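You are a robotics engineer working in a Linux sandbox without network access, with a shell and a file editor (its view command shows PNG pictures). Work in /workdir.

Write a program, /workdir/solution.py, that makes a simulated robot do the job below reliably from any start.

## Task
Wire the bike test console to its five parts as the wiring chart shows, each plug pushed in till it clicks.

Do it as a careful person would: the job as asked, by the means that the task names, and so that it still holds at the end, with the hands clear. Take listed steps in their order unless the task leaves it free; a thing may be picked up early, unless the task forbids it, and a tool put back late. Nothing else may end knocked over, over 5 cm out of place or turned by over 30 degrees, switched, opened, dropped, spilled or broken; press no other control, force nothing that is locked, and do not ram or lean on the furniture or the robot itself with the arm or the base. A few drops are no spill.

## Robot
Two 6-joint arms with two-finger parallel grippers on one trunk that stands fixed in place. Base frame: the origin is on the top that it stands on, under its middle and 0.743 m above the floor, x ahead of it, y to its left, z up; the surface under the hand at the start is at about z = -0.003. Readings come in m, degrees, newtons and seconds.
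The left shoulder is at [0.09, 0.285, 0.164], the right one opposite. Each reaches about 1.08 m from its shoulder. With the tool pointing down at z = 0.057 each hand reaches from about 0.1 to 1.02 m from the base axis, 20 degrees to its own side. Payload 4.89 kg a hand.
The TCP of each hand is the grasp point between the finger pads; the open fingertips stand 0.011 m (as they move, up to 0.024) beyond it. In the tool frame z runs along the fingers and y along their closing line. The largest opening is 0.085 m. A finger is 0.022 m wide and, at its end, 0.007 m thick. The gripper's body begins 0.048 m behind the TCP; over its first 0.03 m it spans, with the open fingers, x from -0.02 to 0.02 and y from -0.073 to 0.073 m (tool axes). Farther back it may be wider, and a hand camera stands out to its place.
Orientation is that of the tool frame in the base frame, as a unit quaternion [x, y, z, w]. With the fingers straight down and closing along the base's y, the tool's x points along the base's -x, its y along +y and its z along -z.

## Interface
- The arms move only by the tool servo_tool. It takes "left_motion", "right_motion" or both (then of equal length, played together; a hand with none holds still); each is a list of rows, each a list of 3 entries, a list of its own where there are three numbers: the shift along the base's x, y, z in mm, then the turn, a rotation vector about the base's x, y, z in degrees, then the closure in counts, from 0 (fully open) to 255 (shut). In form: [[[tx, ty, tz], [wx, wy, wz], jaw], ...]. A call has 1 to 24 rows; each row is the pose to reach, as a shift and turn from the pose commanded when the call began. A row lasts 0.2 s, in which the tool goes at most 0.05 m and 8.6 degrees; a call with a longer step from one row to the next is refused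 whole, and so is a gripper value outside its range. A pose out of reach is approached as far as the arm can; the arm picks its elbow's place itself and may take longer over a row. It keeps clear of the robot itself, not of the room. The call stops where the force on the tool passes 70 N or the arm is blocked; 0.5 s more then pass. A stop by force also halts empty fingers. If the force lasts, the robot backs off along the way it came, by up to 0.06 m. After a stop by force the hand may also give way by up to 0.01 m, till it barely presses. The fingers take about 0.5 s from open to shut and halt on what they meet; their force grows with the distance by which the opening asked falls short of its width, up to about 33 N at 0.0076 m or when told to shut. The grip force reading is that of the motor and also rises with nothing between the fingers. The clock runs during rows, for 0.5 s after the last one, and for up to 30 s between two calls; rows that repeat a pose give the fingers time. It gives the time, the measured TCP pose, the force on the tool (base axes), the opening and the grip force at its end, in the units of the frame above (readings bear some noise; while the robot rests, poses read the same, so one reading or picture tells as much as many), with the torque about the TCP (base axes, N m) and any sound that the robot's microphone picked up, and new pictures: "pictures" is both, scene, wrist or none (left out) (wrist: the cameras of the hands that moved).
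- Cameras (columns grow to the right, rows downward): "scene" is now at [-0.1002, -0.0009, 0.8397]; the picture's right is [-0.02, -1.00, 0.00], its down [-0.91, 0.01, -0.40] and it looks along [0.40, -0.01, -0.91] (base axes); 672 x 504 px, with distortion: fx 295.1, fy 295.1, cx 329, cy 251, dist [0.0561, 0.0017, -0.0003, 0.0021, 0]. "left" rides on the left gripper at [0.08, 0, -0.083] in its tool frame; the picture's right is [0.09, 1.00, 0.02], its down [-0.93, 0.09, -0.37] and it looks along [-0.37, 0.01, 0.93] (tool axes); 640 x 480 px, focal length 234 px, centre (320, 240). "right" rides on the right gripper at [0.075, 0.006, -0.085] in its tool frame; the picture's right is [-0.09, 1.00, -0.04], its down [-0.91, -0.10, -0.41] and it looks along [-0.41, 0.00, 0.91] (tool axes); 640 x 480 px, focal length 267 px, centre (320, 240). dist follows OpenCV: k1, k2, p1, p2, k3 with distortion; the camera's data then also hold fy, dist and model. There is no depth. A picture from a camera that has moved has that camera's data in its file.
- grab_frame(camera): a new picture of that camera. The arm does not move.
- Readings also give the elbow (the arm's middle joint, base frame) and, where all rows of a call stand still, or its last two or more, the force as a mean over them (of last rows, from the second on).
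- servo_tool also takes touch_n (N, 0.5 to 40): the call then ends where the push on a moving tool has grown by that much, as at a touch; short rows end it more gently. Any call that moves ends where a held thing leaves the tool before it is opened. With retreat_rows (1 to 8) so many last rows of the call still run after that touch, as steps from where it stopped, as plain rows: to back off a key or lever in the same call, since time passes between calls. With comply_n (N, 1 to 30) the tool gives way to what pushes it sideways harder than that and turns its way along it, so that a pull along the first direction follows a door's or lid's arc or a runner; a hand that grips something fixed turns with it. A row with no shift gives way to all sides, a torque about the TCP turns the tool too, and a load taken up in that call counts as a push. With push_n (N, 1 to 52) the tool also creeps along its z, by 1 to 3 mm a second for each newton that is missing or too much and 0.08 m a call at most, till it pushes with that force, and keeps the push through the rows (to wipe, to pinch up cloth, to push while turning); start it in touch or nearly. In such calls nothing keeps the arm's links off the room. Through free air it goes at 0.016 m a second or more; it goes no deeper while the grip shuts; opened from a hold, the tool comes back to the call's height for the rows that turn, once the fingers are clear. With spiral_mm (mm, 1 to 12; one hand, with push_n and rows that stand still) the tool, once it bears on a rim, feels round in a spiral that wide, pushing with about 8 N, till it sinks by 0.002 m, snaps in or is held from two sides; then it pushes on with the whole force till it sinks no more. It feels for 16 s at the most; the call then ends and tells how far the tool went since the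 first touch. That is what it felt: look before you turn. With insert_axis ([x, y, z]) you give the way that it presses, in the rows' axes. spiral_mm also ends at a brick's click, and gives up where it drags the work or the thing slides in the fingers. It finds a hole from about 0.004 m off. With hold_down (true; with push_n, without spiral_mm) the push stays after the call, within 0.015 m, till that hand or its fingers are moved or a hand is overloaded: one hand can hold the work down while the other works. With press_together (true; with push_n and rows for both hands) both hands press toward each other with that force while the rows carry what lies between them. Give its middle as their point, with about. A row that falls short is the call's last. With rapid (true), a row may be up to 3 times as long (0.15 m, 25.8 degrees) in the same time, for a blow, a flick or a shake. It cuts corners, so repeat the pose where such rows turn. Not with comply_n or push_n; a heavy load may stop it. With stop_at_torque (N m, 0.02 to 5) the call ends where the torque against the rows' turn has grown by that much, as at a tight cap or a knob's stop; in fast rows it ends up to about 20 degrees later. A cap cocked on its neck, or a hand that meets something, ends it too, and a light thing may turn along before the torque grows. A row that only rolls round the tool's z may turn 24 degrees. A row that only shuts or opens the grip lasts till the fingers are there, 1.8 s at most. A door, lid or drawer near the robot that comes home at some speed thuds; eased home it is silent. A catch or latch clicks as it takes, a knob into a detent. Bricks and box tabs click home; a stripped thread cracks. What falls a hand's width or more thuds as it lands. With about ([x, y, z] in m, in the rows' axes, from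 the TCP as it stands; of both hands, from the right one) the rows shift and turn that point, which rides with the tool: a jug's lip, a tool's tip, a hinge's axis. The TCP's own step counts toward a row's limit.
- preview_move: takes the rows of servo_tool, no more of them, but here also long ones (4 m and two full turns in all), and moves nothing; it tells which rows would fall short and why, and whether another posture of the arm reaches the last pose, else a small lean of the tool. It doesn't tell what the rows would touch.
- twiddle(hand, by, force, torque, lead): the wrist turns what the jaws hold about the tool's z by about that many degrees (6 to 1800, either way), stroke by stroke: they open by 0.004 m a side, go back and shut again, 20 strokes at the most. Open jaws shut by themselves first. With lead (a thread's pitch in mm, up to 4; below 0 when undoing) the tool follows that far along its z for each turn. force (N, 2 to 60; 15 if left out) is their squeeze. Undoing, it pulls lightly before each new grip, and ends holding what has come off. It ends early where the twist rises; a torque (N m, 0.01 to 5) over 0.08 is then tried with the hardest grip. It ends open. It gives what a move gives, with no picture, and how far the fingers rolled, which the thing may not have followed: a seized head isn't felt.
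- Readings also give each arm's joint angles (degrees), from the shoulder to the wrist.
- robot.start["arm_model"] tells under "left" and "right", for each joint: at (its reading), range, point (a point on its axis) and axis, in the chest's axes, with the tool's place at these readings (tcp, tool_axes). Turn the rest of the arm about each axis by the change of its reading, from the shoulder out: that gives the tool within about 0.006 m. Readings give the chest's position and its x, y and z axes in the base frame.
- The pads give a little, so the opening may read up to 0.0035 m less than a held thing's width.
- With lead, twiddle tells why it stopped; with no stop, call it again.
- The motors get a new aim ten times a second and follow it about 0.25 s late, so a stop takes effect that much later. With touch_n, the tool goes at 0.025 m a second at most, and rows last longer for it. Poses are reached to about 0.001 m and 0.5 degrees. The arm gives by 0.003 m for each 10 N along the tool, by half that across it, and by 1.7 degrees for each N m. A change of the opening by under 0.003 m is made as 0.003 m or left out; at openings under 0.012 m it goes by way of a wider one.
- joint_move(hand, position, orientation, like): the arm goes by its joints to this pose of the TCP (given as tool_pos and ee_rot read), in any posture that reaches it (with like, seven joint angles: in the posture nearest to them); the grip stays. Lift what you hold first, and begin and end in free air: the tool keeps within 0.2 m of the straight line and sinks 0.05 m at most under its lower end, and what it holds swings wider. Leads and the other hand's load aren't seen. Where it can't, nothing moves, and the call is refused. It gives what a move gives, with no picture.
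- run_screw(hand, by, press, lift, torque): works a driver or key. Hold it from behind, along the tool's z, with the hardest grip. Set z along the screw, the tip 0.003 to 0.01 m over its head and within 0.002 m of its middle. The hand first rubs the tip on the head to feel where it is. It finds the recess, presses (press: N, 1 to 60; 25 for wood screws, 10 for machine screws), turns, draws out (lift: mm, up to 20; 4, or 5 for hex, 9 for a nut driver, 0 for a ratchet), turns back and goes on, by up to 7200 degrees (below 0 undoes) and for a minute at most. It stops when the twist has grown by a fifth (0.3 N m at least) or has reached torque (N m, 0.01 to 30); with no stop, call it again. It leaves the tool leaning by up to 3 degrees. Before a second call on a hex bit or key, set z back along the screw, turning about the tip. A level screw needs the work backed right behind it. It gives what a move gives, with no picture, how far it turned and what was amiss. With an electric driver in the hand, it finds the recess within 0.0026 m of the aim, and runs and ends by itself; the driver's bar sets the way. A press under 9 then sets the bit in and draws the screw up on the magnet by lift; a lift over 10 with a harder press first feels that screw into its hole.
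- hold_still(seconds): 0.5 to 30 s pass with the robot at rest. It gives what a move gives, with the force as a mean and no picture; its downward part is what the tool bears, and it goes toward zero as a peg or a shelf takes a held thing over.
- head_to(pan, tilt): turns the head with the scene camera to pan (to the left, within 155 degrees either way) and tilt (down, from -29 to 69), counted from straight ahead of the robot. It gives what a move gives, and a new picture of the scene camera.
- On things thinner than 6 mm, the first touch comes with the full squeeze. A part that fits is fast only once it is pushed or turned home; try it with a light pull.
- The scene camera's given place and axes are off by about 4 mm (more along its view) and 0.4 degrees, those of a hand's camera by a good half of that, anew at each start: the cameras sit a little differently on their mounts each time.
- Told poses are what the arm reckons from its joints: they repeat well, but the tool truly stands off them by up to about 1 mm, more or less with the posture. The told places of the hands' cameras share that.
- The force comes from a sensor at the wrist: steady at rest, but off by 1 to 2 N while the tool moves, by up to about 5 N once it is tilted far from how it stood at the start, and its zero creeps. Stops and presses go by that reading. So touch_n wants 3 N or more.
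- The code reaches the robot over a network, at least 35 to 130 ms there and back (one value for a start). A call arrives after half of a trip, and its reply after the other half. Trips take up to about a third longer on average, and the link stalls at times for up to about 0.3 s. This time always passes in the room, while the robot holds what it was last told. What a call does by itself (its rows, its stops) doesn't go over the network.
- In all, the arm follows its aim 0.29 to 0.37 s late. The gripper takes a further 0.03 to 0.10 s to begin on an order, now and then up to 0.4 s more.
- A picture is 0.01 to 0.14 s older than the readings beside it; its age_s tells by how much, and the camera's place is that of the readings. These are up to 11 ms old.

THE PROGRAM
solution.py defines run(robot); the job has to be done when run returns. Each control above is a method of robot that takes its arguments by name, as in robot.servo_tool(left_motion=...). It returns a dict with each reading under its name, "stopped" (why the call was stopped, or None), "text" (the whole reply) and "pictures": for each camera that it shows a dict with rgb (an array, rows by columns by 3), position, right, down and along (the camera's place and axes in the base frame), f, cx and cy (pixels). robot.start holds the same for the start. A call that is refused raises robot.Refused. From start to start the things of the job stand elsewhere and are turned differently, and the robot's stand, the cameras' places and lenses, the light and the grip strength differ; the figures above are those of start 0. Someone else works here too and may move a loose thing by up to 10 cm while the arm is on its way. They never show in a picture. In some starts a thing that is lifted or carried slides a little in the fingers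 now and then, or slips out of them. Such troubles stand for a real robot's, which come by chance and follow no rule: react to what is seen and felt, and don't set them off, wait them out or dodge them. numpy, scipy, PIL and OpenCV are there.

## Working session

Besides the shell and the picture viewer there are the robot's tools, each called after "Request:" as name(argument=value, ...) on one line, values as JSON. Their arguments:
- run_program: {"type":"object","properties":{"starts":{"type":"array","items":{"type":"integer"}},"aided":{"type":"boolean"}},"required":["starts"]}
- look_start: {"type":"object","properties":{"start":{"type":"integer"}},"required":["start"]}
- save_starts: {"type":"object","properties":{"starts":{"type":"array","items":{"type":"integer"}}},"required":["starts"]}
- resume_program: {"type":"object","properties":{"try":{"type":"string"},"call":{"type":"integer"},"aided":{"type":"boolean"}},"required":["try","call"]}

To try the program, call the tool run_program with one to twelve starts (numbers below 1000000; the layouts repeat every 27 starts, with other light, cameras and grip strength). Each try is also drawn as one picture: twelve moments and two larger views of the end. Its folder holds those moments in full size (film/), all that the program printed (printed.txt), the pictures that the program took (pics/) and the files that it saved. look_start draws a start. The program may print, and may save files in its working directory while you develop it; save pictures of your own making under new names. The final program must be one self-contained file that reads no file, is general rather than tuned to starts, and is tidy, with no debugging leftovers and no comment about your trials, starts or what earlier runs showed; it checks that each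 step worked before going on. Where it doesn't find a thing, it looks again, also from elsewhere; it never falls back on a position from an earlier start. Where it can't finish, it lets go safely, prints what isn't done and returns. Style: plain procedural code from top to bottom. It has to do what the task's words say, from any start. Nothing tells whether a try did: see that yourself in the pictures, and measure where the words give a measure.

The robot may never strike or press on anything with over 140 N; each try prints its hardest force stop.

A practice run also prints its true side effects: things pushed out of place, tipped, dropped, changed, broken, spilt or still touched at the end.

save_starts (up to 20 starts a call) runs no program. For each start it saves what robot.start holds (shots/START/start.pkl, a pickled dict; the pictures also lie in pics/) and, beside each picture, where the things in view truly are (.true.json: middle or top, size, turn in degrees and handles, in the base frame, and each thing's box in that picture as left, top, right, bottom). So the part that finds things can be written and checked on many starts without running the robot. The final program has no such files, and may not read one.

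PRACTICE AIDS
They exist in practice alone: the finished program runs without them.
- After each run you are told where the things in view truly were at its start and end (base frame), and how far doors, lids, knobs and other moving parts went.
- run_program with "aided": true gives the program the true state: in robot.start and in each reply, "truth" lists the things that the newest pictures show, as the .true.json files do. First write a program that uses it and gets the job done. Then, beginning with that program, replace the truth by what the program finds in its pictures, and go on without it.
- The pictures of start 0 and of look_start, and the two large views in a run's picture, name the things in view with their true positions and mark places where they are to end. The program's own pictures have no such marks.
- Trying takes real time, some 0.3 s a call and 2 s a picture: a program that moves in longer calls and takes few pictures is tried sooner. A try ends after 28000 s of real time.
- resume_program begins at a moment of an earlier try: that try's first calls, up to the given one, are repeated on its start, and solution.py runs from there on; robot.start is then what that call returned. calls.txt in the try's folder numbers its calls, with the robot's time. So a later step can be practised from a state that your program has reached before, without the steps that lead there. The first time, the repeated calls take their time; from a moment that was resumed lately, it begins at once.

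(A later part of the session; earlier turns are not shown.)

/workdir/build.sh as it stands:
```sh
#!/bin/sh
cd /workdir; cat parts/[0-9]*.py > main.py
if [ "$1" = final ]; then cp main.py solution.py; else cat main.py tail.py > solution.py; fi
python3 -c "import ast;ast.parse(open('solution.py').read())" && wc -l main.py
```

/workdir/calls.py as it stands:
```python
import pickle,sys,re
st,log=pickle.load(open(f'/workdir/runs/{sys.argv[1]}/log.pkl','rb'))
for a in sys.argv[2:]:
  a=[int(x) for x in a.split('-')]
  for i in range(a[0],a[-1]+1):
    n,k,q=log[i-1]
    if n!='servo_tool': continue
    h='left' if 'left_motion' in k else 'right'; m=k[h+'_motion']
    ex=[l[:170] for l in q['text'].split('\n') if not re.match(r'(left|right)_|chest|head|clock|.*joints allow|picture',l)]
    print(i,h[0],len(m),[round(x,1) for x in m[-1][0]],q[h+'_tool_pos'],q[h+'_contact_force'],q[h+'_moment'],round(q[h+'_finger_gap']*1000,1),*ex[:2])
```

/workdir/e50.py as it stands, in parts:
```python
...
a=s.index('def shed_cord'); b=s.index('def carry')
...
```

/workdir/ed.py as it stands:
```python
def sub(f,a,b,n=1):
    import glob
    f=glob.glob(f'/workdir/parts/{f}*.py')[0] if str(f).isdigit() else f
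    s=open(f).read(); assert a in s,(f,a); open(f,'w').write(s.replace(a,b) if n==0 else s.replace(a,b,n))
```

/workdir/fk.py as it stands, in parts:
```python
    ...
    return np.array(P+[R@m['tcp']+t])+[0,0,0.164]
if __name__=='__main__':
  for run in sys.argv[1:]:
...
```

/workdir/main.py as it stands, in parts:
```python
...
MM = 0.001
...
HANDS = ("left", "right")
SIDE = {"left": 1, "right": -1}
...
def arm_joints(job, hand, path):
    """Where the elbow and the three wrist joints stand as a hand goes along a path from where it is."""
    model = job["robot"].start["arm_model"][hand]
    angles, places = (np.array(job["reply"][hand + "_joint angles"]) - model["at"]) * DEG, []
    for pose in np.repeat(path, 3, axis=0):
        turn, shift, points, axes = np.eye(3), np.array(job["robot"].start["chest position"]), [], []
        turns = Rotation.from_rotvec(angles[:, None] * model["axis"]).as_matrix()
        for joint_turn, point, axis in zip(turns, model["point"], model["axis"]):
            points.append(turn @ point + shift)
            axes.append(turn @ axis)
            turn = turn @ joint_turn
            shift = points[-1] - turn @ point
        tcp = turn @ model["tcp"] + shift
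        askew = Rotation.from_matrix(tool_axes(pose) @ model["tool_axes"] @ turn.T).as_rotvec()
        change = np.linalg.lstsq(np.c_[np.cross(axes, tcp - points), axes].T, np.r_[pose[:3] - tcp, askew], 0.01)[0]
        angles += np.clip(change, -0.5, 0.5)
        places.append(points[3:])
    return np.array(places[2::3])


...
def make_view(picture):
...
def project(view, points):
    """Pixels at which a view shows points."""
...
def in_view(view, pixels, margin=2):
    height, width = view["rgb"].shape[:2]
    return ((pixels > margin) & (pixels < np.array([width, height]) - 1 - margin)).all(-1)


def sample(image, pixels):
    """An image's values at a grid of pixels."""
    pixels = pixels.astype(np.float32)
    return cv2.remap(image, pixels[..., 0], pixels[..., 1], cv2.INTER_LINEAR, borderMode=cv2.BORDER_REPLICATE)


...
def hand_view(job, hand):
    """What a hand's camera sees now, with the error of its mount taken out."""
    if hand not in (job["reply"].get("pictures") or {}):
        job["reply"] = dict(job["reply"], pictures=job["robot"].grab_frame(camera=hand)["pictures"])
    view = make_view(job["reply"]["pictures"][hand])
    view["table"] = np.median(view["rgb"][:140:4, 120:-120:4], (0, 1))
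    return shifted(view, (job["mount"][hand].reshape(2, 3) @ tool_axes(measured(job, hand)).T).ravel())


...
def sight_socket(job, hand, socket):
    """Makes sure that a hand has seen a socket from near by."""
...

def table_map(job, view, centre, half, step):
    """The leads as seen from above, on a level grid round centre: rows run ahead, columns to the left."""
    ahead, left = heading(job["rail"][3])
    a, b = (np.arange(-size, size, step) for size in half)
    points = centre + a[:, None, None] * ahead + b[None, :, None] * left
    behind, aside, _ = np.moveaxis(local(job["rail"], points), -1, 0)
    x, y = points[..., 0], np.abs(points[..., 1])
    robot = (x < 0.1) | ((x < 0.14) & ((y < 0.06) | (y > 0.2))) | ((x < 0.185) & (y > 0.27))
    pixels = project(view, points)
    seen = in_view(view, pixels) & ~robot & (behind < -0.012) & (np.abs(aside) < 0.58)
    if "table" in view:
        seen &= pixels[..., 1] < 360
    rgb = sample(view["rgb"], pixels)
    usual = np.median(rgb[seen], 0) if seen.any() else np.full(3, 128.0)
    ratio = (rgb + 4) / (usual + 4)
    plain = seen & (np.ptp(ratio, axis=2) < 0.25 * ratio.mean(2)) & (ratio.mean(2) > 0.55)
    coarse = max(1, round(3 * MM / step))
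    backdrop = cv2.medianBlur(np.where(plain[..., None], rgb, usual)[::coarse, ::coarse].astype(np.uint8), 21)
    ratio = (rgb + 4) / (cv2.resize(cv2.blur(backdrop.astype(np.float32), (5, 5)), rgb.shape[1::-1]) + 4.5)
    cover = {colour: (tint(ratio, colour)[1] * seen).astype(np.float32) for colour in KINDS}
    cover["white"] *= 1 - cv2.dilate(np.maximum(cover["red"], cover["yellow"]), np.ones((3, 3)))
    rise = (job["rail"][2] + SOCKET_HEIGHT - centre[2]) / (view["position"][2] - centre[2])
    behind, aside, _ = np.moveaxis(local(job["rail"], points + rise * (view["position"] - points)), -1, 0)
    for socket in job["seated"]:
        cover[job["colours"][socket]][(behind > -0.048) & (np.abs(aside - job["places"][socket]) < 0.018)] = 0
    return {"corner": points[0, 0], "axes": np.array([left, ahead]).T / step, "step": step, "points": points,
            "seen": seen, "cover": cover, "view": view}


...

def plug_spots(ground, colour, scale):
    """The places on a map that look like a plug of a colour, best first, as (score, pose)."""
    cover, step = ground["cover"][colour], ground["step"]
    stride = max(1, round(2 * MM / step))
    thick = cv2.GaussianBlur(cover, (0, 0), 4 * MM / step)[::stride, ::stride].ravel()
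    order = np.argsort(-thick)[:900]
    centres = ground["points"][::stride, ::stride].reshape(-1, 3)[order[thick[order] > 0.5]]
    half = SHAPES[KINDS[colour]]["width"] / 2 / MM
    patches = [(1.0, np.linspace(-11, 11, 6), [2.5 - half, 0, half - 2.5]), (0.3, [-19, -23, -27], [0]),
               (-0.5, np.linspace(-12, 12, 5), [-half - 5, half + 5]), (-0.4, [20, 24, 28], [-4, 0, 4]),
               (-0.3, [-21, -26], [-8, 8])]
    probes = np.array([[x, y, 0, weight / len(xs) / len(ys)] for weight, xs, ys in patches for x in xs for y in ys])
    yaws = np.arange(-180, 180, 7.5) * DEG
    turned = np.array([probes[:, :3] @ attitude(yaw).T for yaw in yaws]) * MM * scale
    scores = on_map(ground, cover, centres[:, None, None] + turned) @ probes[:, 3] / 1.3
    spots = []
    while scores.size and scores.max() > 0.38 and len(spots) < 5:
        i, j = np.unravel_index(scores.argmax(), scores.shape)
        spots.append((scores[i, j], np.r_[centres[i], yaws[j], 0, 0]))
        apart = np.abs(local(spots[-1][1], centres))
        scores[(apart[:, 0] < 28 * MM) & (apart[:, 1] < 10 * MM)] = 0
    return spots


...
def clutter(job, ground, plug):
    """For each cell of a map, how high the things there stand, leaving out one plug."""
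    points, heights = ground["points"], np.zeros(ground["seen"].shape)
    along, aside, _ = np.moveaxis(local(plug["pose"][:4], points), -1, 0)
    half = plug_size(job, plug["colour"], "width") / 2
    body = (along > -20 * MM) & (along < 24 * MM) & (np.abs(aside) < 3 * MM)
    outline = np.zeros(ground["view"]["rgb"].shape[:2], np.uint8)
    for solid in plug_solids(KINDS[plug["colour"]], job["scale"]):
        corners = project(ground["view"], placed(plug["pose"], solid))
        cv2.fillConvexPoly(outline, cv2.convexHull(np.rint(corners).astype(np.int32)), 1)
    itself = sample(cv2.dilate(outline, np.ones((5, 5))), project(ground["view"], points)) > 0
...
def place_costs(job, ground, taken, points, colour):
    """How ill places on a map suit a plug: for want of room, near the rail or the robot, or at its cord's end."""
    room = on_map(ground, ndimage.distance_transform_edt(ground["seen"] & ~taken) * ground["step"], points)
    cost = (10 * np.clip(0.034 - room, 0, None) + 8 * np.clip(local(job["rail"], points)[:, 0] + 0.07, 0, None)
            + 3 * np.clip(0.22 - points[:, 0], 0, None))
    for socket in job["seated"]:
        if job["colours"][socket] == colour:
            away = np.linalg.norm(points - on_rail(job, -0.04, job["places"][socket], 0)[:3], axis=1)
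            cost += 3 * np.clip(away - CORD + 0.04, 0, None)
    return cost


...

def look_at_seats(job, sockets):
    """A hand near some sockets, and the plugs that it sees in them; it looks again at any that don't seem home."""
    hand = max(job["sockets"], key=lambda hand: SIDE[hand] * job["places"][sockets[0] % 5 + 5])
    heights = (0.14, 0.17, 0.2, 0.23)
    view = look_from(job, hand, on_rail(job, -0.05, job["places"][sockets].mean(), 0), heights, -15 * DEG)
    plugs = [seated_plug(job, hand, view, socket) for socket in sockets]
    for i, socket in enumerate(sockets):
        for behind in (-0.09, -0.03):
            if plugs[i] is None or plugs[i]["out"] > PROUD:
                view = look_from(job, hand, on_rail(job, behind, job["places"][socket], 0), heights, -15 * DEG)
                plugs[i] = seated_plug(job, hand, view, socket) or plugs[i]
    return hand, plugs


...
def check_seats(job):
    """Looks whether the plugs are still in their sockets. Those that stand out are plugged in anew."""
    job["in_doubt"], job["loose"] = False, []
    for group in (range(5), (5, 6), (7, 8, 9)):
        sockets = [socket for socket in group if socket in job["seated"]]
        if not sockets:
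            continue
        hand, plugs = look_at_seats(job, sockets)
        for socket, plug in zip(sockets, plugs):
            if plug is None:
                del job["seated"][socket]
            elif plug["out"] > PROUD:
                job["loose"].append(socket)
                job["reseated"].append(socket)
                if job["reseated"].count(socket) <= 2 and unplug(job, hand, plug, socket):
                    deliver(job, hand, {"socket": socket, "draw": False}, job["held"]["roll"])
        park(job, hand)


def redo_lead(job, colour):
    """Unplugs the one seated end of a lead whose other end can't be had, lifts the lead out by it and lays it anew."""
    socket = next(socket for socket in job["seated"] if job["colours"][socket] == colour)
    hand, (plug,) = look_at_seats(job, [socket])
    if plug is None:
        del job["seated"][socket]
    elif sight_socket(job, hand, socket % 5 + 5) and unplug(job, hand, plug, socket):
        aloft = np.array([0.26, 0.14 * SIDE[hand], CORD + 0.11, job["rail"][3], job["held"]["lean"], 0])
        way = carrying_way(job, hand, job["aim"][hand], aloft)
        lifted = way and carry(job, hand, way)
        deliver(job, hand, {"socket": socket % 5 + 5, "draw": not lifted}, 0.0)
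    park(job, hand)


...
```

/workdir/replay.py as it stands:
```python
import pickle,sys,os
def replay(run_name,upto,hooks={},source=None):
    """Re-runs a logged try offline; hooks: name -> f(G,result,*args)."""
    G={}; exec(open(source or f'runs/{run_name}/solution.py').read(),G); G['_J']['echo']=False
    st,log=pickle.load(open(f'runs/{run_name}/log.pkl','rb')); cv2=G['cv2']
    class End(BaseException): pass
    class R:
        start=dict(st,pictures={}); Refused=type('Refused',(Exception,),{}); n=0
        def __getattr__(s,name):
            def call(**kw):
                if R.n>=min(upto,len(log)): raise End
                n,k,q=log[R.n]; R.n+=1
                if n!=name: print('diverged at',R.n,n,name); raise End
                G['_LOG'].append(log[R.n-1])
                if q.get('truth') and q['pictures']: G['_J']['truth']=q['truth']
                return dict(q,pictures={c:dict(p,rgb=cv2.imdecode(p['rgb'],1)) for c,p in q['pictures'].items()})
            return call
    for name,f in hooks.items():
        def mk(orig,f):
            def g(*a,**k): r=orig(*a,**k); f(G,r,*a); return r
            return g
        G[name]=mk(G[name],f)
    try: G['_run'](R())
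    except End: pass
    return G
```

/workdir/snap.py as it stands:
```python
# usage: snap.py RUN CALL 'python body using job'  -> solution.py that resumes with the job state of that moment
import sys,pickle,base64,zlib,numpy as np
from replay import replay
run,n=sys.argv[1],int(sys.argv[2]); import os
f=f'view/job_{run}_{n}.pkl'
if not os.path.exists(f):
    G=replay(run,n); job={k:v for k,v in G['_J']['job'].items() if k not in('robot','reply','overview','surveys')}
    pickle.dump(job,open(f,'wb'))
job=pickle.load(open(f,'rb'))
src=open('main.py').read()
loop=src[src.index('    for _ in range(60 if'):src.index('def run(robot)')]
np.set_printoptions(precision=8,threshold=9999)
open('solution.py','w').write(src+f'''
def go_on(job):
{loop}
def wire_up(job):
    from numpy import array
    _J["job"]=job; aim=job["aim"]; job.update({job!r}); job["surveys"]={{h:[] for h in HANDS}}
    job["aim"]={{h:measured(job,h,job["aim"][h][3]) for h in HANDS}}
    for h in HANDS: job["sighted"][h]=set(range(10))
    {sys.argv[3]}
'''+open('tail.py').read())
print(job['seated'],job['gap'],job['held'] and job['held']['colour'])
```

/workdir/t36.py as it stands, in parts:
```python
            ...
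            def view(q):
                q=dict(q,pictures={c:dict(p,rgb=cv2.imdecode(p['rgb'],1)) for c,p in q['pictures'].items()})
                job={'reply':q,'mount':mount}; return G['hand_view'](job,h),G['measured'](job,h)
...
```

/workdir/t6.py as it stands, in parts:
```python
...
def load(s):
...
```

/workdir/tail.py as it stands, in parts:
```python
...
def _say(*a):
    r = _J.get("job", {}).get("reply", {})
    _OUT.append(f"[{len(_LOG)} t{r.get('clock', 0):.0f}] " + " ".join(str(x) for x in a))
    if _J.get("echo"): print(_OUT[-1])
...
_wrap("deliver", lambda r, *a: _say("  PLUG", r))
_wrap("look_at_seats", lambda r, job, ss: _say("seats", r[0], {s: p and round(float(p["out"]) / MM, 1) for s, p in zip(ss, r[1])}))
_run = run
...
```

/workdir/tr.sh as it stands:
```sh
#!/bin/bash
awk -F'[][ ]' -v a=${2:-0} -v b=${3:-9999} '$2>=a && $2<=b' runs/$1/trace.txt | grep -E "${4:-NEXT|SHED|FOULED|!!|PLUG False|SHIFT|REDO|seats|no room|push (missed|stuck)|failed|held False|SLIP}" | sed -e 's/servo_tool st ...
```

View /workdir/view/a.png

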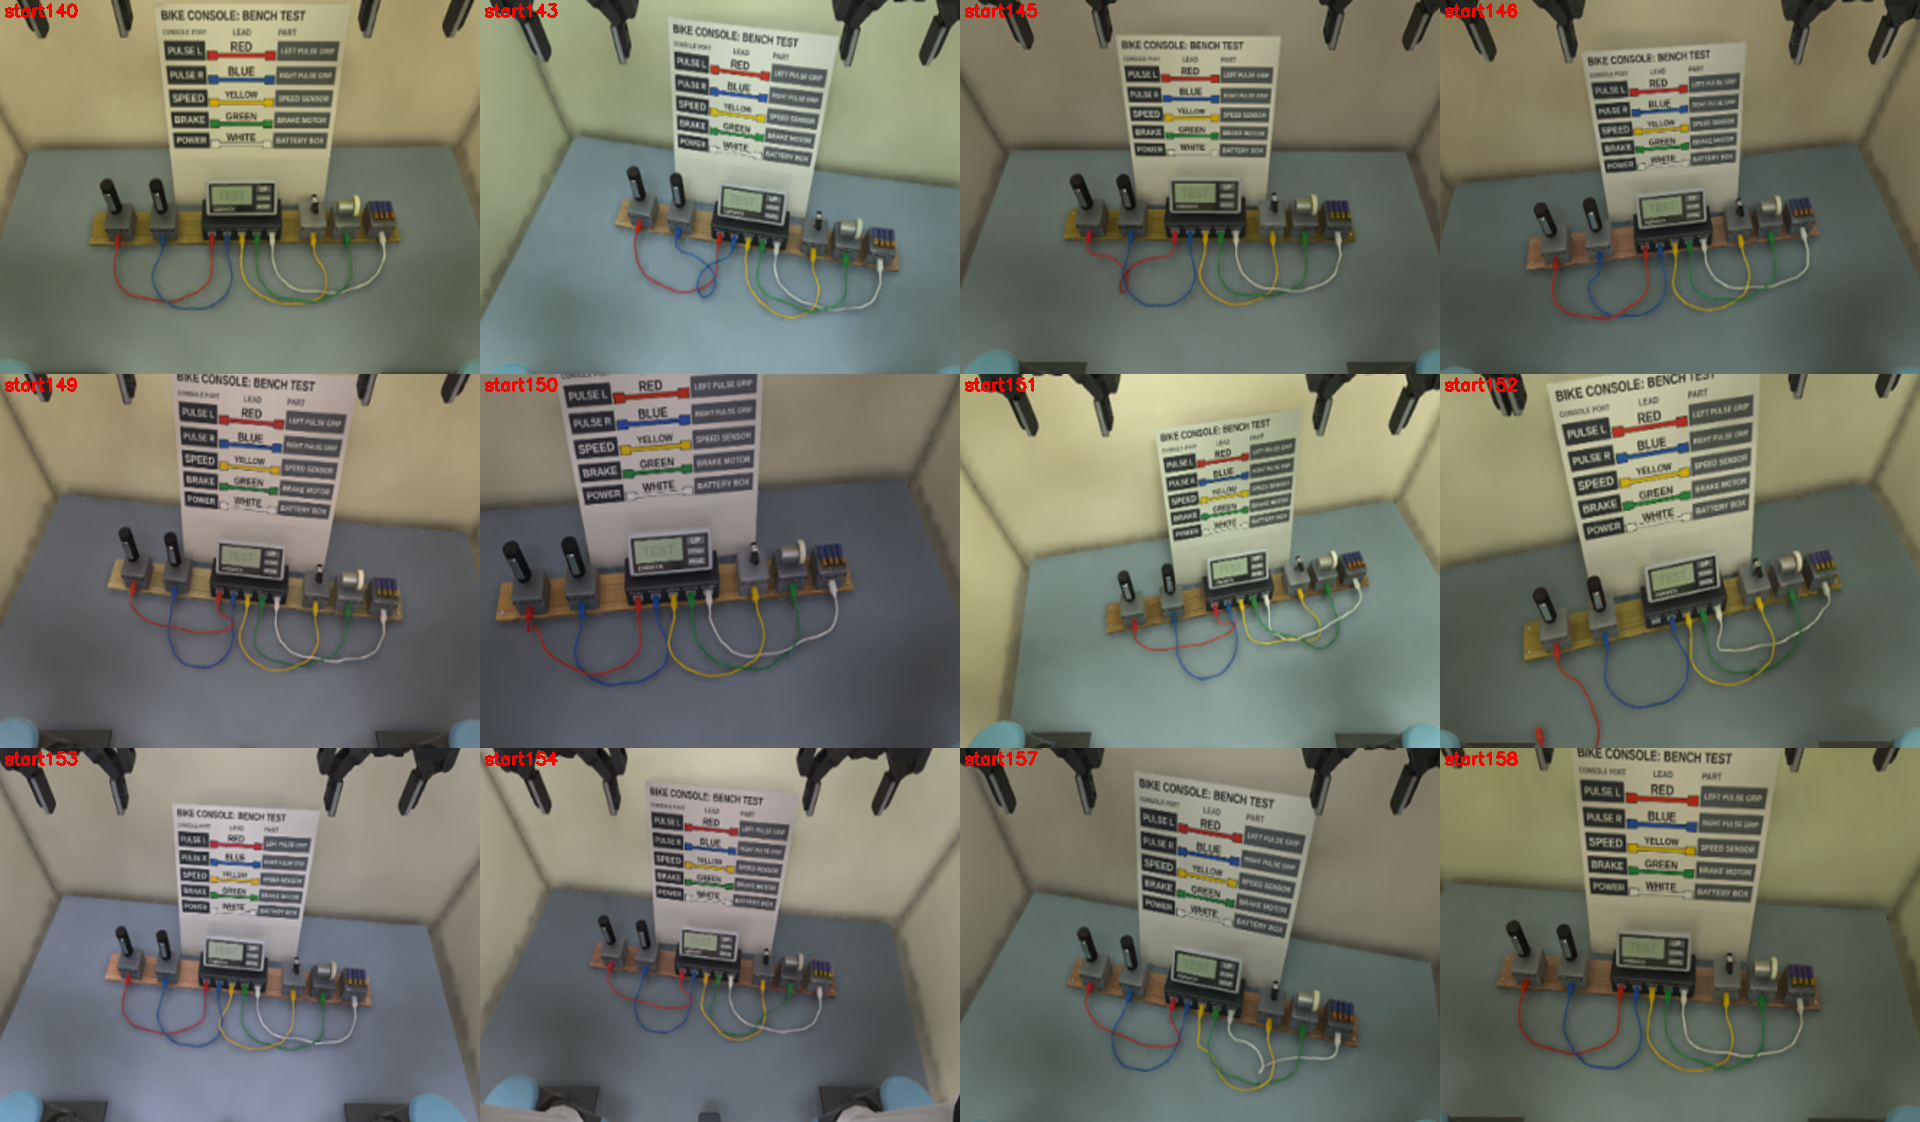

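```bash
cd /workdir && cat pics.py; ls runs/037_start152/pics | grep png | sed -n 12,30p; python3 - <<'E'
import cv2,numpy as np
d='runs/037_start152/pics/'
import glob
fs=[d+'019_scene.png',d+'021_right.png',d+'022_right.png',d+'059_scene.png']
ims=[]
for f in fs:
    im=cv2.imread(f)
    if im is None: print('no',f); continue
    ims.append(cv2.resize(im,(800,600),interpolation=cv2.INTER_CUBIC))
while len(ims)<4: ims.append(ims[0]*0)
cv2.imwrite('view/a.png',np.vstack([np.hstack(ims[:2]),np.hstack(ims[2:])]))
E
```

```text
import sys,pickle,cv2,numpy as np
# usage: pics.py run cols scale n|a-b ...   (call numbers as in trace.txt)
st,log=pickle.load(open(f'runs/{sys.argv[1]}/log.pkl','rb')); cols,sc=int(sys.argv[2]),float(sys.argv[3]); ims=[]
for a in sys.argv[4:]:
    a=[int(x) for x in a.split('-')]
    for n in range(a[0],min(len(log),a[-1])+1):
        for c,p in log[n-1][2]['pictures'].items():
            im=cv2.imdecode(p['rgb'],1)[...,::-1]
            im=im[150:420,155:515] if c=='scene' else im[::-1,::-1]
            im=cv2.resize(im,(int(640*sc),int(480*sc)),interpolation=cv2.INTER_CUBIC if sc>=1 or c=='scene' else cv2.INTER_AREA); cv2.putText(im,f'{n} {c}',(4,14),0,0.5,(0,255,255),1); ims.append(im)
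while len(ims)%cols: ims.append(ims[0]*0)
cv2.imwrite('view/a.png',np.vstack([np.hstack(ims[i:i+cols]) for i in range(0,len(ims),cols)]))
017_right.png
018_right.png
019_right.png
022_scene.png
026_right.png
028_right.png
029_right.png
031_right.png
035_right.png
045_right.png
051_right.png
076_scene.png
080_right.png
081_right.png
086_right.png
094_right.png
098_right.png
115_scene.png
119_right.png
no runs/037_start152/pics/019_scene.png
no runs/037_start152/pics/021_right.png
no runs/037_start152/pics/022_right.png
no runs/037_start152/pics/059_scene.png[ WARN:0@0.008] global loadsave.cpp:275 findDecoder imread_('runs/037_start152/pics/019_scene.png'): can't open/read file: check file path/integrity
[ WARN:0@0.008] global loadsave.cpp:275 findDecoder imread_('runs/037_start152/pics/021_right.png'): can't open/read file: check file path/integrity
[ WARN:0@0.008] global loadsave.cpp:275 findDecoder imread_('runs/037_start152/pics/022_right.png'): can't open/read file: check file path/integrity
[ WARN:0@0.008] global loadsave.cpp:275 findDecoder imread_('runs/037_start152/pics/059_scene.png'): can't open/read file: check file path/integrity
Traceback (most recent call last):
  File "<stdin>", line 10, in <module>
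IndexError: list index out of range
```

View /workdir/view/a.png

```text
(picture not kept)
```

```bash
cd /workdir && python3 - <<'E'
import cv2,numpy as np
d='runs/037_start152/pics/'
fs=[d+'022_scene.png',d+'028_right.png',d+'029_right.png',d+'076_scene.png']
ims=[]
for f in fs:
    im=cv2.imread(f)
    if 'scene' in f: im=im[220:460,100:420]
    else: im=im[::-1,::-1]
    ims.append(cv2.resize(im,(720,540),interpolation=cv2.INTER_CUBIC))
cv2.imwrite('view/a.png',np.vstack([np.hstack(ims[:2]),np.hstack(ims[2:])]))
E
```

```text
(no output)
```

View /workdir/view/a.png

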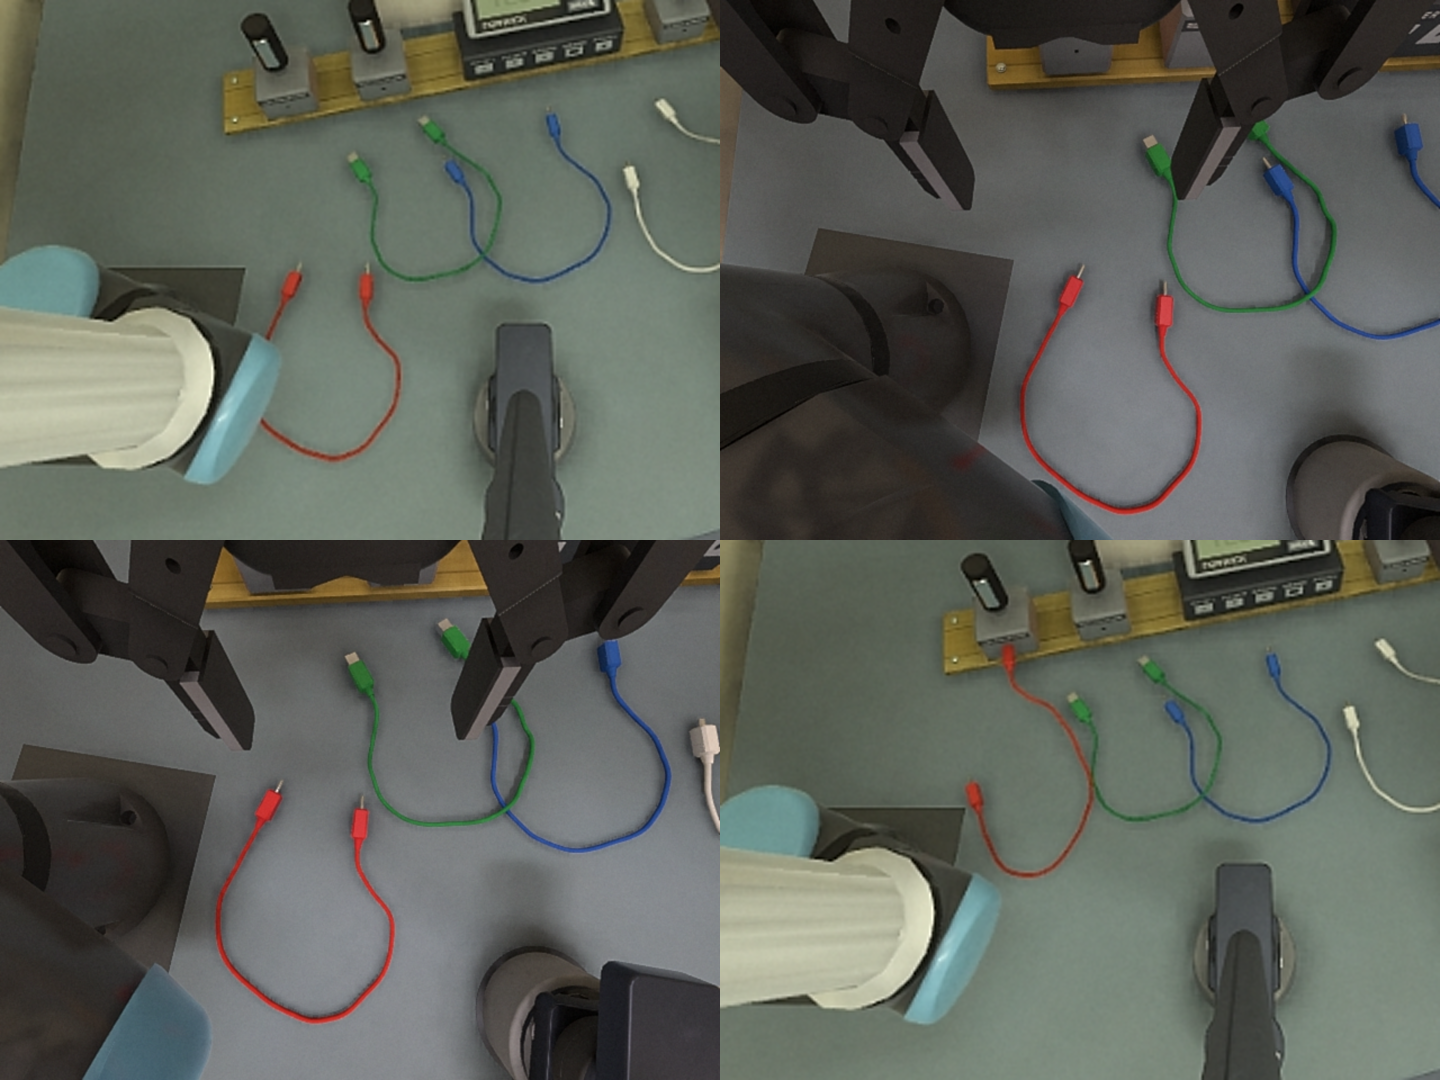

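```bash
cd /workdir && cat > t45.py <<'E'
import pickle,glob,numpy as np,cv2
exec(open('main.py').read())
np.set_printoptions(precision=3,suppress=True,linewidth=200)
ims=[]
for d in sorted(glob.glob('runs/037*'))[::2]+['runs/037_start152','runs/037_start154']:
    st,log=pickle.load(open(d+'/log.pkl','rb'))
    m=st['arm_model']['left']
    for n,kw,q in log:
        if n=='grab_frame' and 'scene' in q['pictures']:
            p=q['pictures']['scene']; v=make_view(dict(p,rgb=cv2.imdecode(p['rgb'],1))); break
    print(d,np.array(m['point'][0])+st['chest position'],np.array(m['point'][1])+st['chest position'],v['position'])
    x,y=np.meshgrid(np.arange(0.35,-0.1,-0.002),np.arange(0.6,-0.6,-0.002),indexing='ij')
    im=sample(v['rgb'],project(v,np.stack([x,y,0*x+0.004],-1))).astype(np.uint8)[...,::-1].copy()
    y=np.abs(y)
    robot = (x < 0.1) | ((x < 0.14) & ((y < 0.06) | (y > 0.2))) | ((x < 0.185) & (y > 0.27))
    im[robot&~ndimage.binary_erosion(robot)]=(255,0,255); cv2.putText(im,d[9:],(4,14),0,0.5,(0,255,255),1)
    ims.append(im)
cv2.imwrite('view/a.png',np.vstack([np.hstack(ims[i:i+2]) for i in range(0,len(ims),2)]))
E
python3 t45.py
```

```text
runs/037_start140 [0.06  0.42  0.164] [0.038 0.284 0.164] [-0.09   0.     0.849]
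runs/037_start145 [0.06  0.42  0.164] [0.048 0.282 0.164] [-0.09  -0.     0.849]
runs/037_start149 [0.06  0.42  0.164] [0.031 0.285 0.164] [-0.09   0.     0.849]
runs/037_start151 [0.06  0.42  0.164] [-0.013  0.302  0.164] [-0.09   0.     0.849]
runs/037_start153 [0.06  0.42  0.164] [0.034 0.284 0.164] [-0.091  0.     0.849]
runs/037_start157 [0.06  0.42  0.164] [0.061 0.282 0.164] [-0.091  0.     0.849]
runs/037_start152 [0.06  0.42  0.164] [0.007 0.293 0.164] [-0.09  -0.     0.849]
runs/037_start154 [0.06  0.42  0.164] [0.038 0.284 0.164] [-0.09  -0.     0.849]
```

View /workdir/view/a.png

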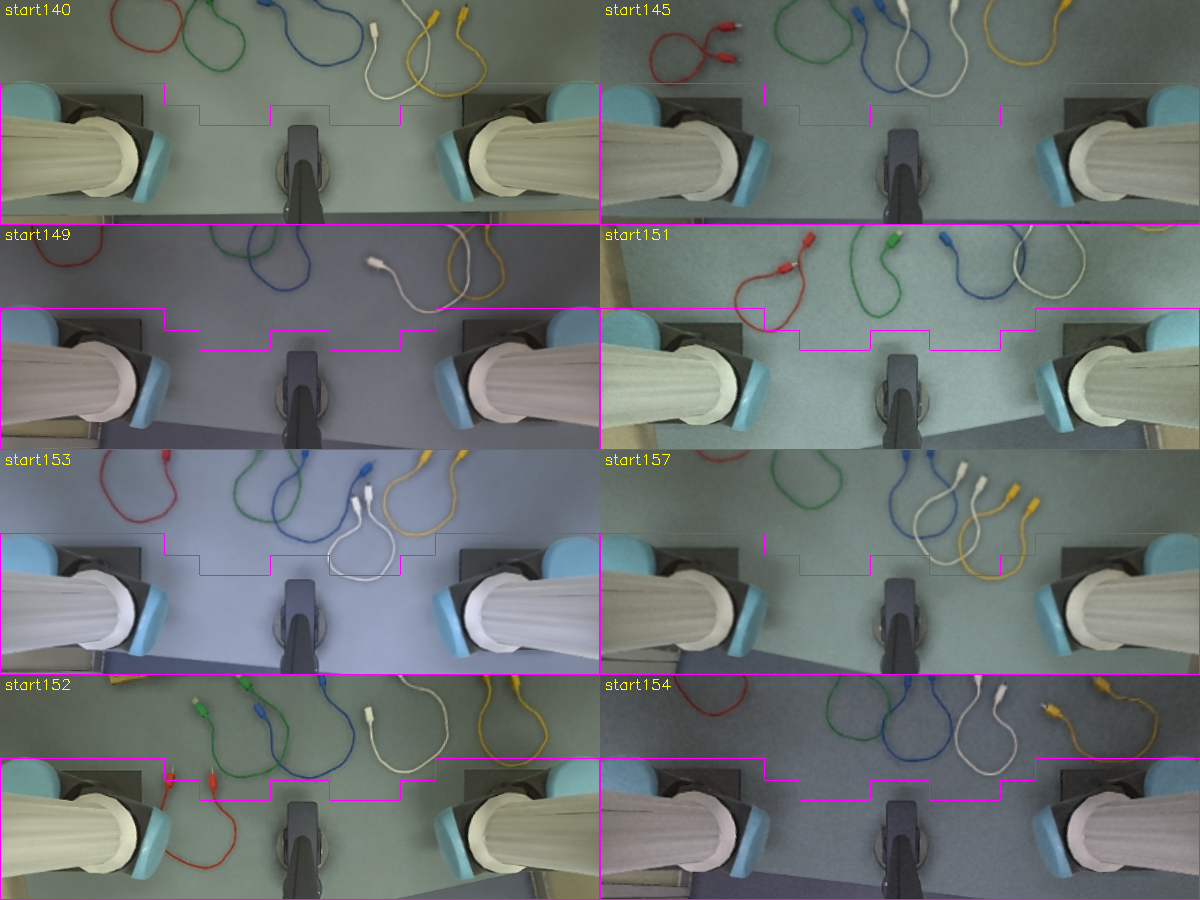

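```bash
cd /workdir && python3 - <<'E'
from ed import sub
sub(40,'''    robot = (x < 0.1) | ((x < 0.14) & ((y < 0.06) | (y > 0.2))) | ((x < 0.185) & (y > 0.27))
    pixels = project(view, points)
    seen = in_view(view, pixels) & ~robot & (behind < -0.012) & (np.abs(aside) < 0.58)
    if "table" in view:
        seen &= pixels[..., 1] < 360
    rgb = sample(view["rgb"], pixels)
    usual = np.median(rgb[seen], 0) if seen.any() else np.full(3, 128.0)
    ratio = (rgb + 4) / (usual + 4)
    plain = seen & (np.ptp''','''    robot = (x < 0.06) | ((x < 0.11) & (y > 0.25)) | ((x < 0.14) & (y > 0.32)) | ((x < 0.19) & (y > 0.46))
    pixels = project(view, points)
    seen = in_view(view, pixels) & ~robot & (behind < -0.012) & (np.abs(aside) < 0.58)
    if "table" in view:
        seen &= pixels[..., 1] < 360
    bench = seen & (x > np.interp(y, [0.2, 0.27], [0.12, 0.185]))
    rgb = sample(view["rgb"], pixels)
    usual = np.median(rgb[bench], 0) if bench.any() else np.full(3, 128.0)
    ratio = (rgb + 4) / (usual + 4)
    plain = bench & (np.ptp''')
sub(40,'''"seen": seen, "cover"''','''"bench": bench, "cover"''')
sub(50,'''np.zeros(ground["seen"].shape)''','''np.zeros(ground["bench"].shape)''')
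sub(50,'''ground["seen"] & ~taken''','''ground["bench"] & ~taken''')
sub(60,'''def look_at_seats(job, sockets):
    """A hand near some sockets, and the plugs that it sees in them; it looks again at any that don't seem home."""
    hand = max(job["sockets"], key=lambda hand: SIDE[hand] * job["places"][sockets[0] % 5 + 5])
''','''def hand_for(job, sockets):
    """The hand that has seen most of some sockets from near by, else the one on the side of the first."""
    side = job["places"][sockets[0]]
    return max(job["sockets"], key=lambda hand: (len(job["sighted"][hand] & set(sockets)), SIDE[hand] * side))


def look_at_seats(job, hand, sockets):
    """The plugs that a hand sees in some sockets; it looks again at any that don't seem home."""
''')
sub(60,'''    return hand, plugs
''','''    return plugs
''')
sub(60,'''        hand, plugs = look_at_seats(job, sockets)
        for socket, plug in zip(sockets, plugs):
''','''        hand = hand_for(job, sockets)
        for socket, plug in zip(sockets, look_at_seats(job, hand, sockets)):
''')
sub(60,'''    hand, (plug,) = look_at_seats(job, [socket])
''','''    part = socket % 5 + 5
    hand = hand_for(job, [part, socket])
    plug, = look_at_seats(job, hand, [socket])
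''')
sub(60,'''sight_socket(job, hand, socket % 5 + 5)''','''sight_socket(job, hand, part)''')
sub(60,'''{"socket": socket % 5 + 5,''','''{"socket": part,''')
s=open('tail.py').read()
s=s.replace('''lambda r, job, ss: _say("seats", r[0], {s: p and round(float(p["out"]) / MM, 1) for s, p in zip(ss, r[1])})''','''lambda r, job, h, ss: _say("seats", h, {s: p and round(float(p["out"]) / MM, 1) for s, p in zip(ss, r)})''')
open('tail.py','w').write(s)
s=open('snap.py').read().replace('''    for h in HANDS: job["sighted"][h]=set(range(10))\n''','')
open('snap2.py','w').write(s)
E
grep -n '"seen"' parts/*; ./build.sh; cat scenes.py | head -40; ls shots | head -70 | tr '\n' ' '
```

```text
1556 main.py
import sys,pickle,cv2,numpy as np
# usage: scenes.py run a-b [cols]
st,log=pickle.load(open(f'runs/{sys.argv[1]}/log.pkl','rb')); a,b=map(int,sys.argv[2].split('-')); cols=int(sys.argv[3]) if len(sys.argv)>3 else 2; ims=[]
for n in range(a,min(len(log),b)+1):
    p=log[n-1][2]['pictures'].get('scene')
    if p:
        im=cv2.imdecode(p['rgb'],1)[...,::-1][220:390,190:510]
        im=cv2.resize(im,None,fx=1.5,fy=1.5,interpolation=cv2.INTER_CUBIC); cv2.putText(im,f'{n}',(4,14),0,0.5,(0,255,255),1); ims.append(im)
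while len(ims)%cols: ims.append(ims[0]*0)
cv2.imwrite('view/a.png',np.vstack([np.hstack(ims[i:i+cols]) for i in range(0,len(ims),cols)]))
0 1 10 11 12 13 2 3 4 5 6 7 8 9 
```

```bash
cd /workdir && cat > t46.py <<'E'
import sys,numpy as np
from replay import replay
from multiprocessing import Pool
import glob
N={}; exec(open('main.py').read(),N)
def one(run):
    out=[]; mx={}
    def hook(G,r,job,view,centre,half,step):
        g=N['table_map'](job,view,centre,half,step)
        x,y=g['points'][...,0],np.abs(g['points'][...,1])
        for c in N['KINDS']:
            for rank,(s,p) in enumerate(N['plug_spots'](g,c,job['scale'])):
                px,py=p[0],abs(p[1])
                if (px < 0.11) | ((px < 0.15) & ((py < 0.06) | (py > 0.2))) | ((px < 0.195) & (py > 0.26)):
                    out.append((len(G['_LOG']),'hand' if 'table' in view else 'head',c,rank,round(s,2),np.round(p[:2],3).tolist()))
    replay(run,420,{'table_map':hook})
    return run,out
if __name__=='__main__':
    runs=[d[5:] for d in sorted(glob.glob('runs/037*')+glob.glob('runs/035*'))]
    with Pool(8) as P:
        for run,out in P.imap(one,runs):
            print(run,len(out),out[:3],out[-1:])
E
nproc; time OMP_NUM_THREADS=1 timeout 570 python3 t46.py
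```

```text
2
035_start135 6 [(74, 'hand', 'blue', 2, np.float64(0.69), [0.127, 0.055]), (109, 'hand', 'yellow', 4, np.float64(0.56), [0.116, -0.307]), (131, 'hand', 'yellow', 4, np.float64(0.62), [0.187, -0.303])] [(328, 'hand', 'blue', 2, np.float64(0.52), [0.108, 0.073])]
035_start136 0 [] []
035_start137 0 [] []
035_start138 0 [] []
035_start139 6 [(16, 'head', 'red', 3, np.float64(0.53), [0.172, 0.312]), (55, 'head', 'red', 4, np.float64(0.5), [0.136, 0.223]), (89, 'head', 'red', 4, np.float64(0.5), [0.136, 0.223])] [(163, 'hand', 'red', 3, np.float64(0.61), [0.177, 0.308])]
035_start141 2 [(180, 'hand', 'red', 3, np.float64(0.59), [0.191, 0.39]), (180, 'hand', 'red', 4, np.float64(0.58), [0.194, 0.295])] [(180, 'hand', 'red', 4, np.float64(0.58), [0.194, 0.295])]
035_start142 4 [(62, 'hand', 'yellow', 4, np.float64(0.57), [0.16, -0.303]), (175, 'hand', 'yellow', 2, np.float64(0.59), [0.187, -0.334]), (175, 'hand', 'yellow', 3, np.float64(0.57), [0.153, -0.282])] [(175, 'hand', 'yellow', 4, np.float64(0.55), [0.163, -0.307])]
035_start144 0 [] []
035_start147 2 [(26, 'hand', 'red', 3, np.float64(0.51), [0.165, 0.361]), (107, 'hand', 'yellow', 2, np.float64(0.67), [0.171, -0.265])] [(107, 'hand', 'yellow', 2, np.float64(0.67), [0.171, -0.265])]
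035_start148 0 [] []
035_start155 1 [(20, 'hand', 'yellow', 2, np.float64(0.6), [0.166, -0.324])] [(20, 'hand', 'yellow', 2, np.float64(0.6), [0.166, -0.324])]
035_start156 6 [(16, 'head', 'red', 2, np.float64(0.56), [0.122, 0.292]), (16, 'head', 'red', 4, np.float64(0.54), [0.15, 0.301]), (16, 'head', 'yellow', 2, np.float64(0.51), [0.191, -0.334])] [(88, 'head', 'red', 2, np.float64(0.56), [0.126, 0.294])]
037_start140 2 [(20, 'hand', 'yellow', 1, np.float64(0.54), [0.16, -0.281]), (56, 'hand', 'yellow', 3, np.float64(0.58), [0.164, -0.319])] [(56, 'hand', 'yellow', 3, np.float64(0.58), [0.164, -0.319])]
037_start143 0 [] []
037_start145 1 [(16, 'head', 'red', 3, np.float64(0.43), [0.191, 0.429])] [(16, 'head', 'red', 3, np.float64(0.43), [0.191, 0.429])]
037_start146 2 [(329, 'hand', 'red', 1, np.float64(0.66), [0.193, 0.343]), (378, 'hand', 'red', 3, np.float64(0.61), [0.188, 0.322])] [(378, 'hand', 'red', 3, np.float64(0.61), [0.188, 0.322])]
037_start149 2 [(114, 'hand', 'yellow', 2, np.float64(0.59), [0.189, -0.302]), (114, 'hand', 'yellow', 4, np.float64(0.57), [0.191, -0.335])] [(114, 'hand', 'yellow', 4, np.float64(0.57), [0.191, -0.335])]
037_start150 3 [(55, 'hand', 'yellow', 4, np.float64(0.64), [0.18, -0.333]), (90, 'hand', 'yellow', 2, np.float64(0.57), [0.172, -0.327]), (374, 'hand', 'red', 3, np.float64(0.62), [0.195, 0.353])] [(374, 'hand', 'red', 3, np.float64(0.62), [0.195, 0.353])]
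037_start151 0 [] []
037_start152 86 [(16, 'head', 'red', 1, np.float64(0.86), [0.142, 0.259]), (21, 'hand', 'red', 0, np.float64(0.99), [0.14, 0.265]), (21, 'hand', 'red', 2, np.float64(0.53), [0.108, 0.178])] [(419, 'head', 'red', 4, np.float64(0.49), [0.149, 0.299])]
037_start153 0 [] []
037_start154 3 [(56, 'hand', 'yellow', 4, np.float64(0.54), [0.193, -0.368]), (91, 'hand', 'yellow', 2, np.float64(0.59), [0.183, -0.454]), (132, 'hand', 'yellow', 4, np.float64(0.62), [0.178, -0.441])] [(132, 'hand', 'yellow', 4, np.float64(0.62), [0.178, -0.441])]
037_start157 0 [] []
037_start158 3 [(16, 'head', 'yellow', 2, np.float64(0.46), [0.153, -0.34]), (20, 'hand', 'yellow', 2, np.float64(0.65), [0.162, -0.347]), (20, 'hand', 'yellow', 3, np.float64(0.6), [0.168, -0.38])] [(20, 'hand', 'yellow', 3, np.float64(0.6), [0.168, -0.38])]
real	6m2.800s
user	11m38.904s
sys	0m10.515s
```

```bash
cd /workdir && sed -n '1,3p;393,400p' runs/037_start152/calls.txt | cut -c1-150; python3 calls.py 037_start152 393-399 | cut -c1-170; python3 snap2.py 037_start152 395 'job["overview"]=overview(job); go_on(job)'
```

```text
1 2.3 s servo_tool
2 5.2 s servo_tool
3 6.3 s head_to
393 830.8 s servo_tool
394 839.2 s servo_tool
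395 842.6 s servo_tool
396 842.7 s grab_frame
397 842.9 s preview_move
398 846.1 s servo_tool
399 849.5 s servo_tool
400 849.6 s grab_frame
393 r 24 [-46.7, -45.6, 171.5] [0.3646, -0.1161, 0.3814] [0.4, 0.8, 0.5] [-0.11, 0.06, -0.04] 24.8
394 r 24 [-48.7, -47.6, 178.9] [0.3155, -0.1634, 0.56] [0.4, 0.0, -0.3] [0.0, 0.04, -0.02] 24.8
395 r 9 [-16.2, -15.9, 59.6] [0.2997, -0.1792, 0.6199] [0.5, 0.3, -0.4] [-0.04, 0.07, -0.02] 24.8
398 l 13 [41.2, 108.7, -429.6] [0.3408, 0.2893, 0.1895] [0.0, 0.5, 0.5] [-0.05, -0.01, 0.01] 85.3
399 l 12 [-41.2, -108.7, 429.6] [0.2997, 0.1808, 0.6192] [-0.5, -0.2, -0.5] [0.05, -0.07, -0.02] 85.3
{5: np.float64(0.0), 4: np.float64(0.0), 9: np.float64(0.0), 7: np.float64(0.0), 6: np.float64(0.0), 1: np.float64(0.0), 2: np.float64(0.0), 8: np.float64(0.0), 3: np.float64(0.0)} {'left': 0.085, 'right': 0.0247} None
```

Request:
resume_program(try="037_start152", call=395)

```text
start 152: the program ran to its end; ended at 1133 s after 263 calls; force stops 0; side effects: none; picture: runs/038_start152/film.png
truly, at the start (base frame, m): red lead middle [0.029, 0.213, 0.002]; red plug middle [0.145, 0.263, 0.006], turned -106.0 degrees; red plug middle [0.142, 0.179, 0.006], turned -87.0 degrees; blue lead middle [0.209, -0.026, 0.002]; blue plug middle [0.282, 0.089, 0.006], turned -53.0 degrees; blue plug middle [0.347, -0.037, 0.006], turned -78.0 degrees; yellow lead middle [0.236, -0.415, 0.002]; yellow plug middle [0.356, -0.356, 0.006], turned -65.0 degrees; yellow plug middle [0.341, -0.418, 0.006], turned -75.0 degrees; green lead middle [0.212, 0.1, 0.003]; green plug middle [0.284, 0.205, 0.006], turned -54.0 degrees; green plug middle [0.336, 0.119, 0.006], turned -47.0 degrees; white lead middle [0.232, -0.224, 0.002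]; white plug middle [0.271, -0.131, 0.006], turned -80.0 degrees; white plug middle [0.365, -0.181, 0.006], turned -57.0 degrees; wiring chart middle [0.621, 0.026, 0.212], turned -79.0 degrees
truly, at the end (base frame, m): red lead middle [0.275, 0.152, 0.015]; red plug middle [0.398, 0.049, 0.04], turned -78.0 degrees; red plug middle [0.343, 0.293, 0.04], turned -77.0 degrees; blue lead middle [0.28, 0.068, 0.016]; blue plug middle [0.369, 0.176, 0.04], turned -77.0 degrees; blue plug middle [0.406, 0.01, 0.04], turned -78.0 degrees; yellow lead middle [0.327, -0.146, 0.017]; yellow plug middle [0.415, -0.029, 0.04], turned -77.0 degrees; yellow plug middle [0.455, -0.215, 0.04], turned -78.0 degrees; green lead middle [0.346, -0.203, 0.015]; green plug middle [0.423, -0.068, 0.04], turned -78.0 degrees; green plug middle [0.474, -0.303, 0.039], turned -78.0 degrees; white lead middle [0.378, -0.241, 0.029]; white plug middle [0.43, -0.108, 0.039], turned -78.0 degrees; white plug middle [0.492, -0.396, 0.039], turned -80.0 degrees
All ten plugs clicked and are seen in their sockets.
```

```bash
cd /workdir && W=130 ./tr.sh 038_start152 0 999 . | head -70; python3 scenes.py 038_start152 1-263 3
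```

```text
[18 t845] NEXT red [-168, 382, 10] -> 0 left  0.0
[19 t850]   look [('r', -170, 387, 11, 0.99)]
[87 t852]   SHIFT False goal to [-101, 298, 0]
[103 t861] NEXT red [-168, 382, 10] -> 0 left  0.0
[104 t866]   look [('r', -170, 387, 11, 0.99)]
[172 t868]   SHIFT False goal to [-101, 299, 0]
[174 t882] seats right {5: 1.3}
[177 t885]     hover [39.5  0.0  0.0] [0.96, 0.88] 
[182 t893]     take True lean 15 step 0 w/gap/tips [12.9 21.9 26.8] read 13.2
[184 t893]   !! servo_tool None ['heard: pop']
[198 t955]     held True [-0.2 -0.3  2.7] -> [ 0.2 -0.7  1.2] 0.61   hole [ 0.0 -0.7]
[208 t965]     push clicked  -12.8/4 -10.2/5 -7.7/4 -6.6/8 -5.7/11 -4.6/16 -1.8/14* -0.4/19 -0.5/2 side [-0.5  2.0] [ 1.6 -1.0]
[215 t1008]   PLUG True
[215 t1008] REDO red
[216 t1012] seats left {1: -0.2, 2: 0.1, 3: -0.2, 4: -0.3}
[218 t1021] seats right {5: 0.7, 6: 0.1}
[220 t1029] seats right {7: -0.1, 8: -0.2, 9: -0.1}
[225 t1032] NEXT red [-250, -32, -125] -> 0 right  0.0
[226 t1036]   look [('r', -251, -26, -126, 1.0)]
[231 t1044]     hover [ 6.9 -0.0 -0.0] [0.95, 0.97, 0.8] 
[237 t1054]     take True lean 8 step 0 w/gap/tips [12.9 23.9  1.0] read 12.7
[242 t1070]     held True [-0.4 -0.3 -0.9] -> [-0.1 -0.2  0.6] 0.67   hole [0.0 0.0]
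[252 t1080]     push clicked  -12.8/5 -10.0/5 -7.5/4 -6.5/7 -5.1/11 -2.7/11 -0.7/13* -0.6/22 -0.8/-1 side [-0.3  1.1] [ 0.6 -2.8]
[257 t1109]   PLUG True
[258 t1113] seats left {0: 0.1, 1: 0.1, 2: 0.0, 3: -0.1, 4: 0.0}
[260 t1122] seats right {5: 0.6, 6: 0.5}
[262 t1130] seats right {7: -0.3, 8: -0.2, 9: 0.0}
```

View /workdir/view/a.png

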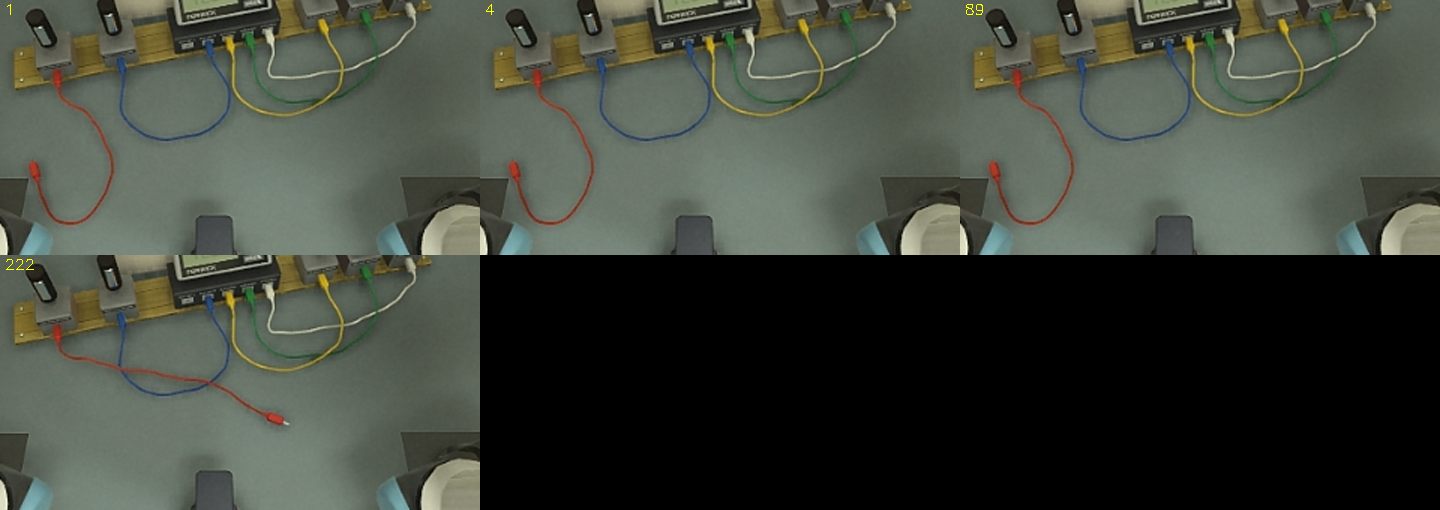

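```bash
cd /workdir && ./build.sh && rm -rf src/parts_v7 && cp -r parts src/parts_v7
```

```text
1556 main.py
```

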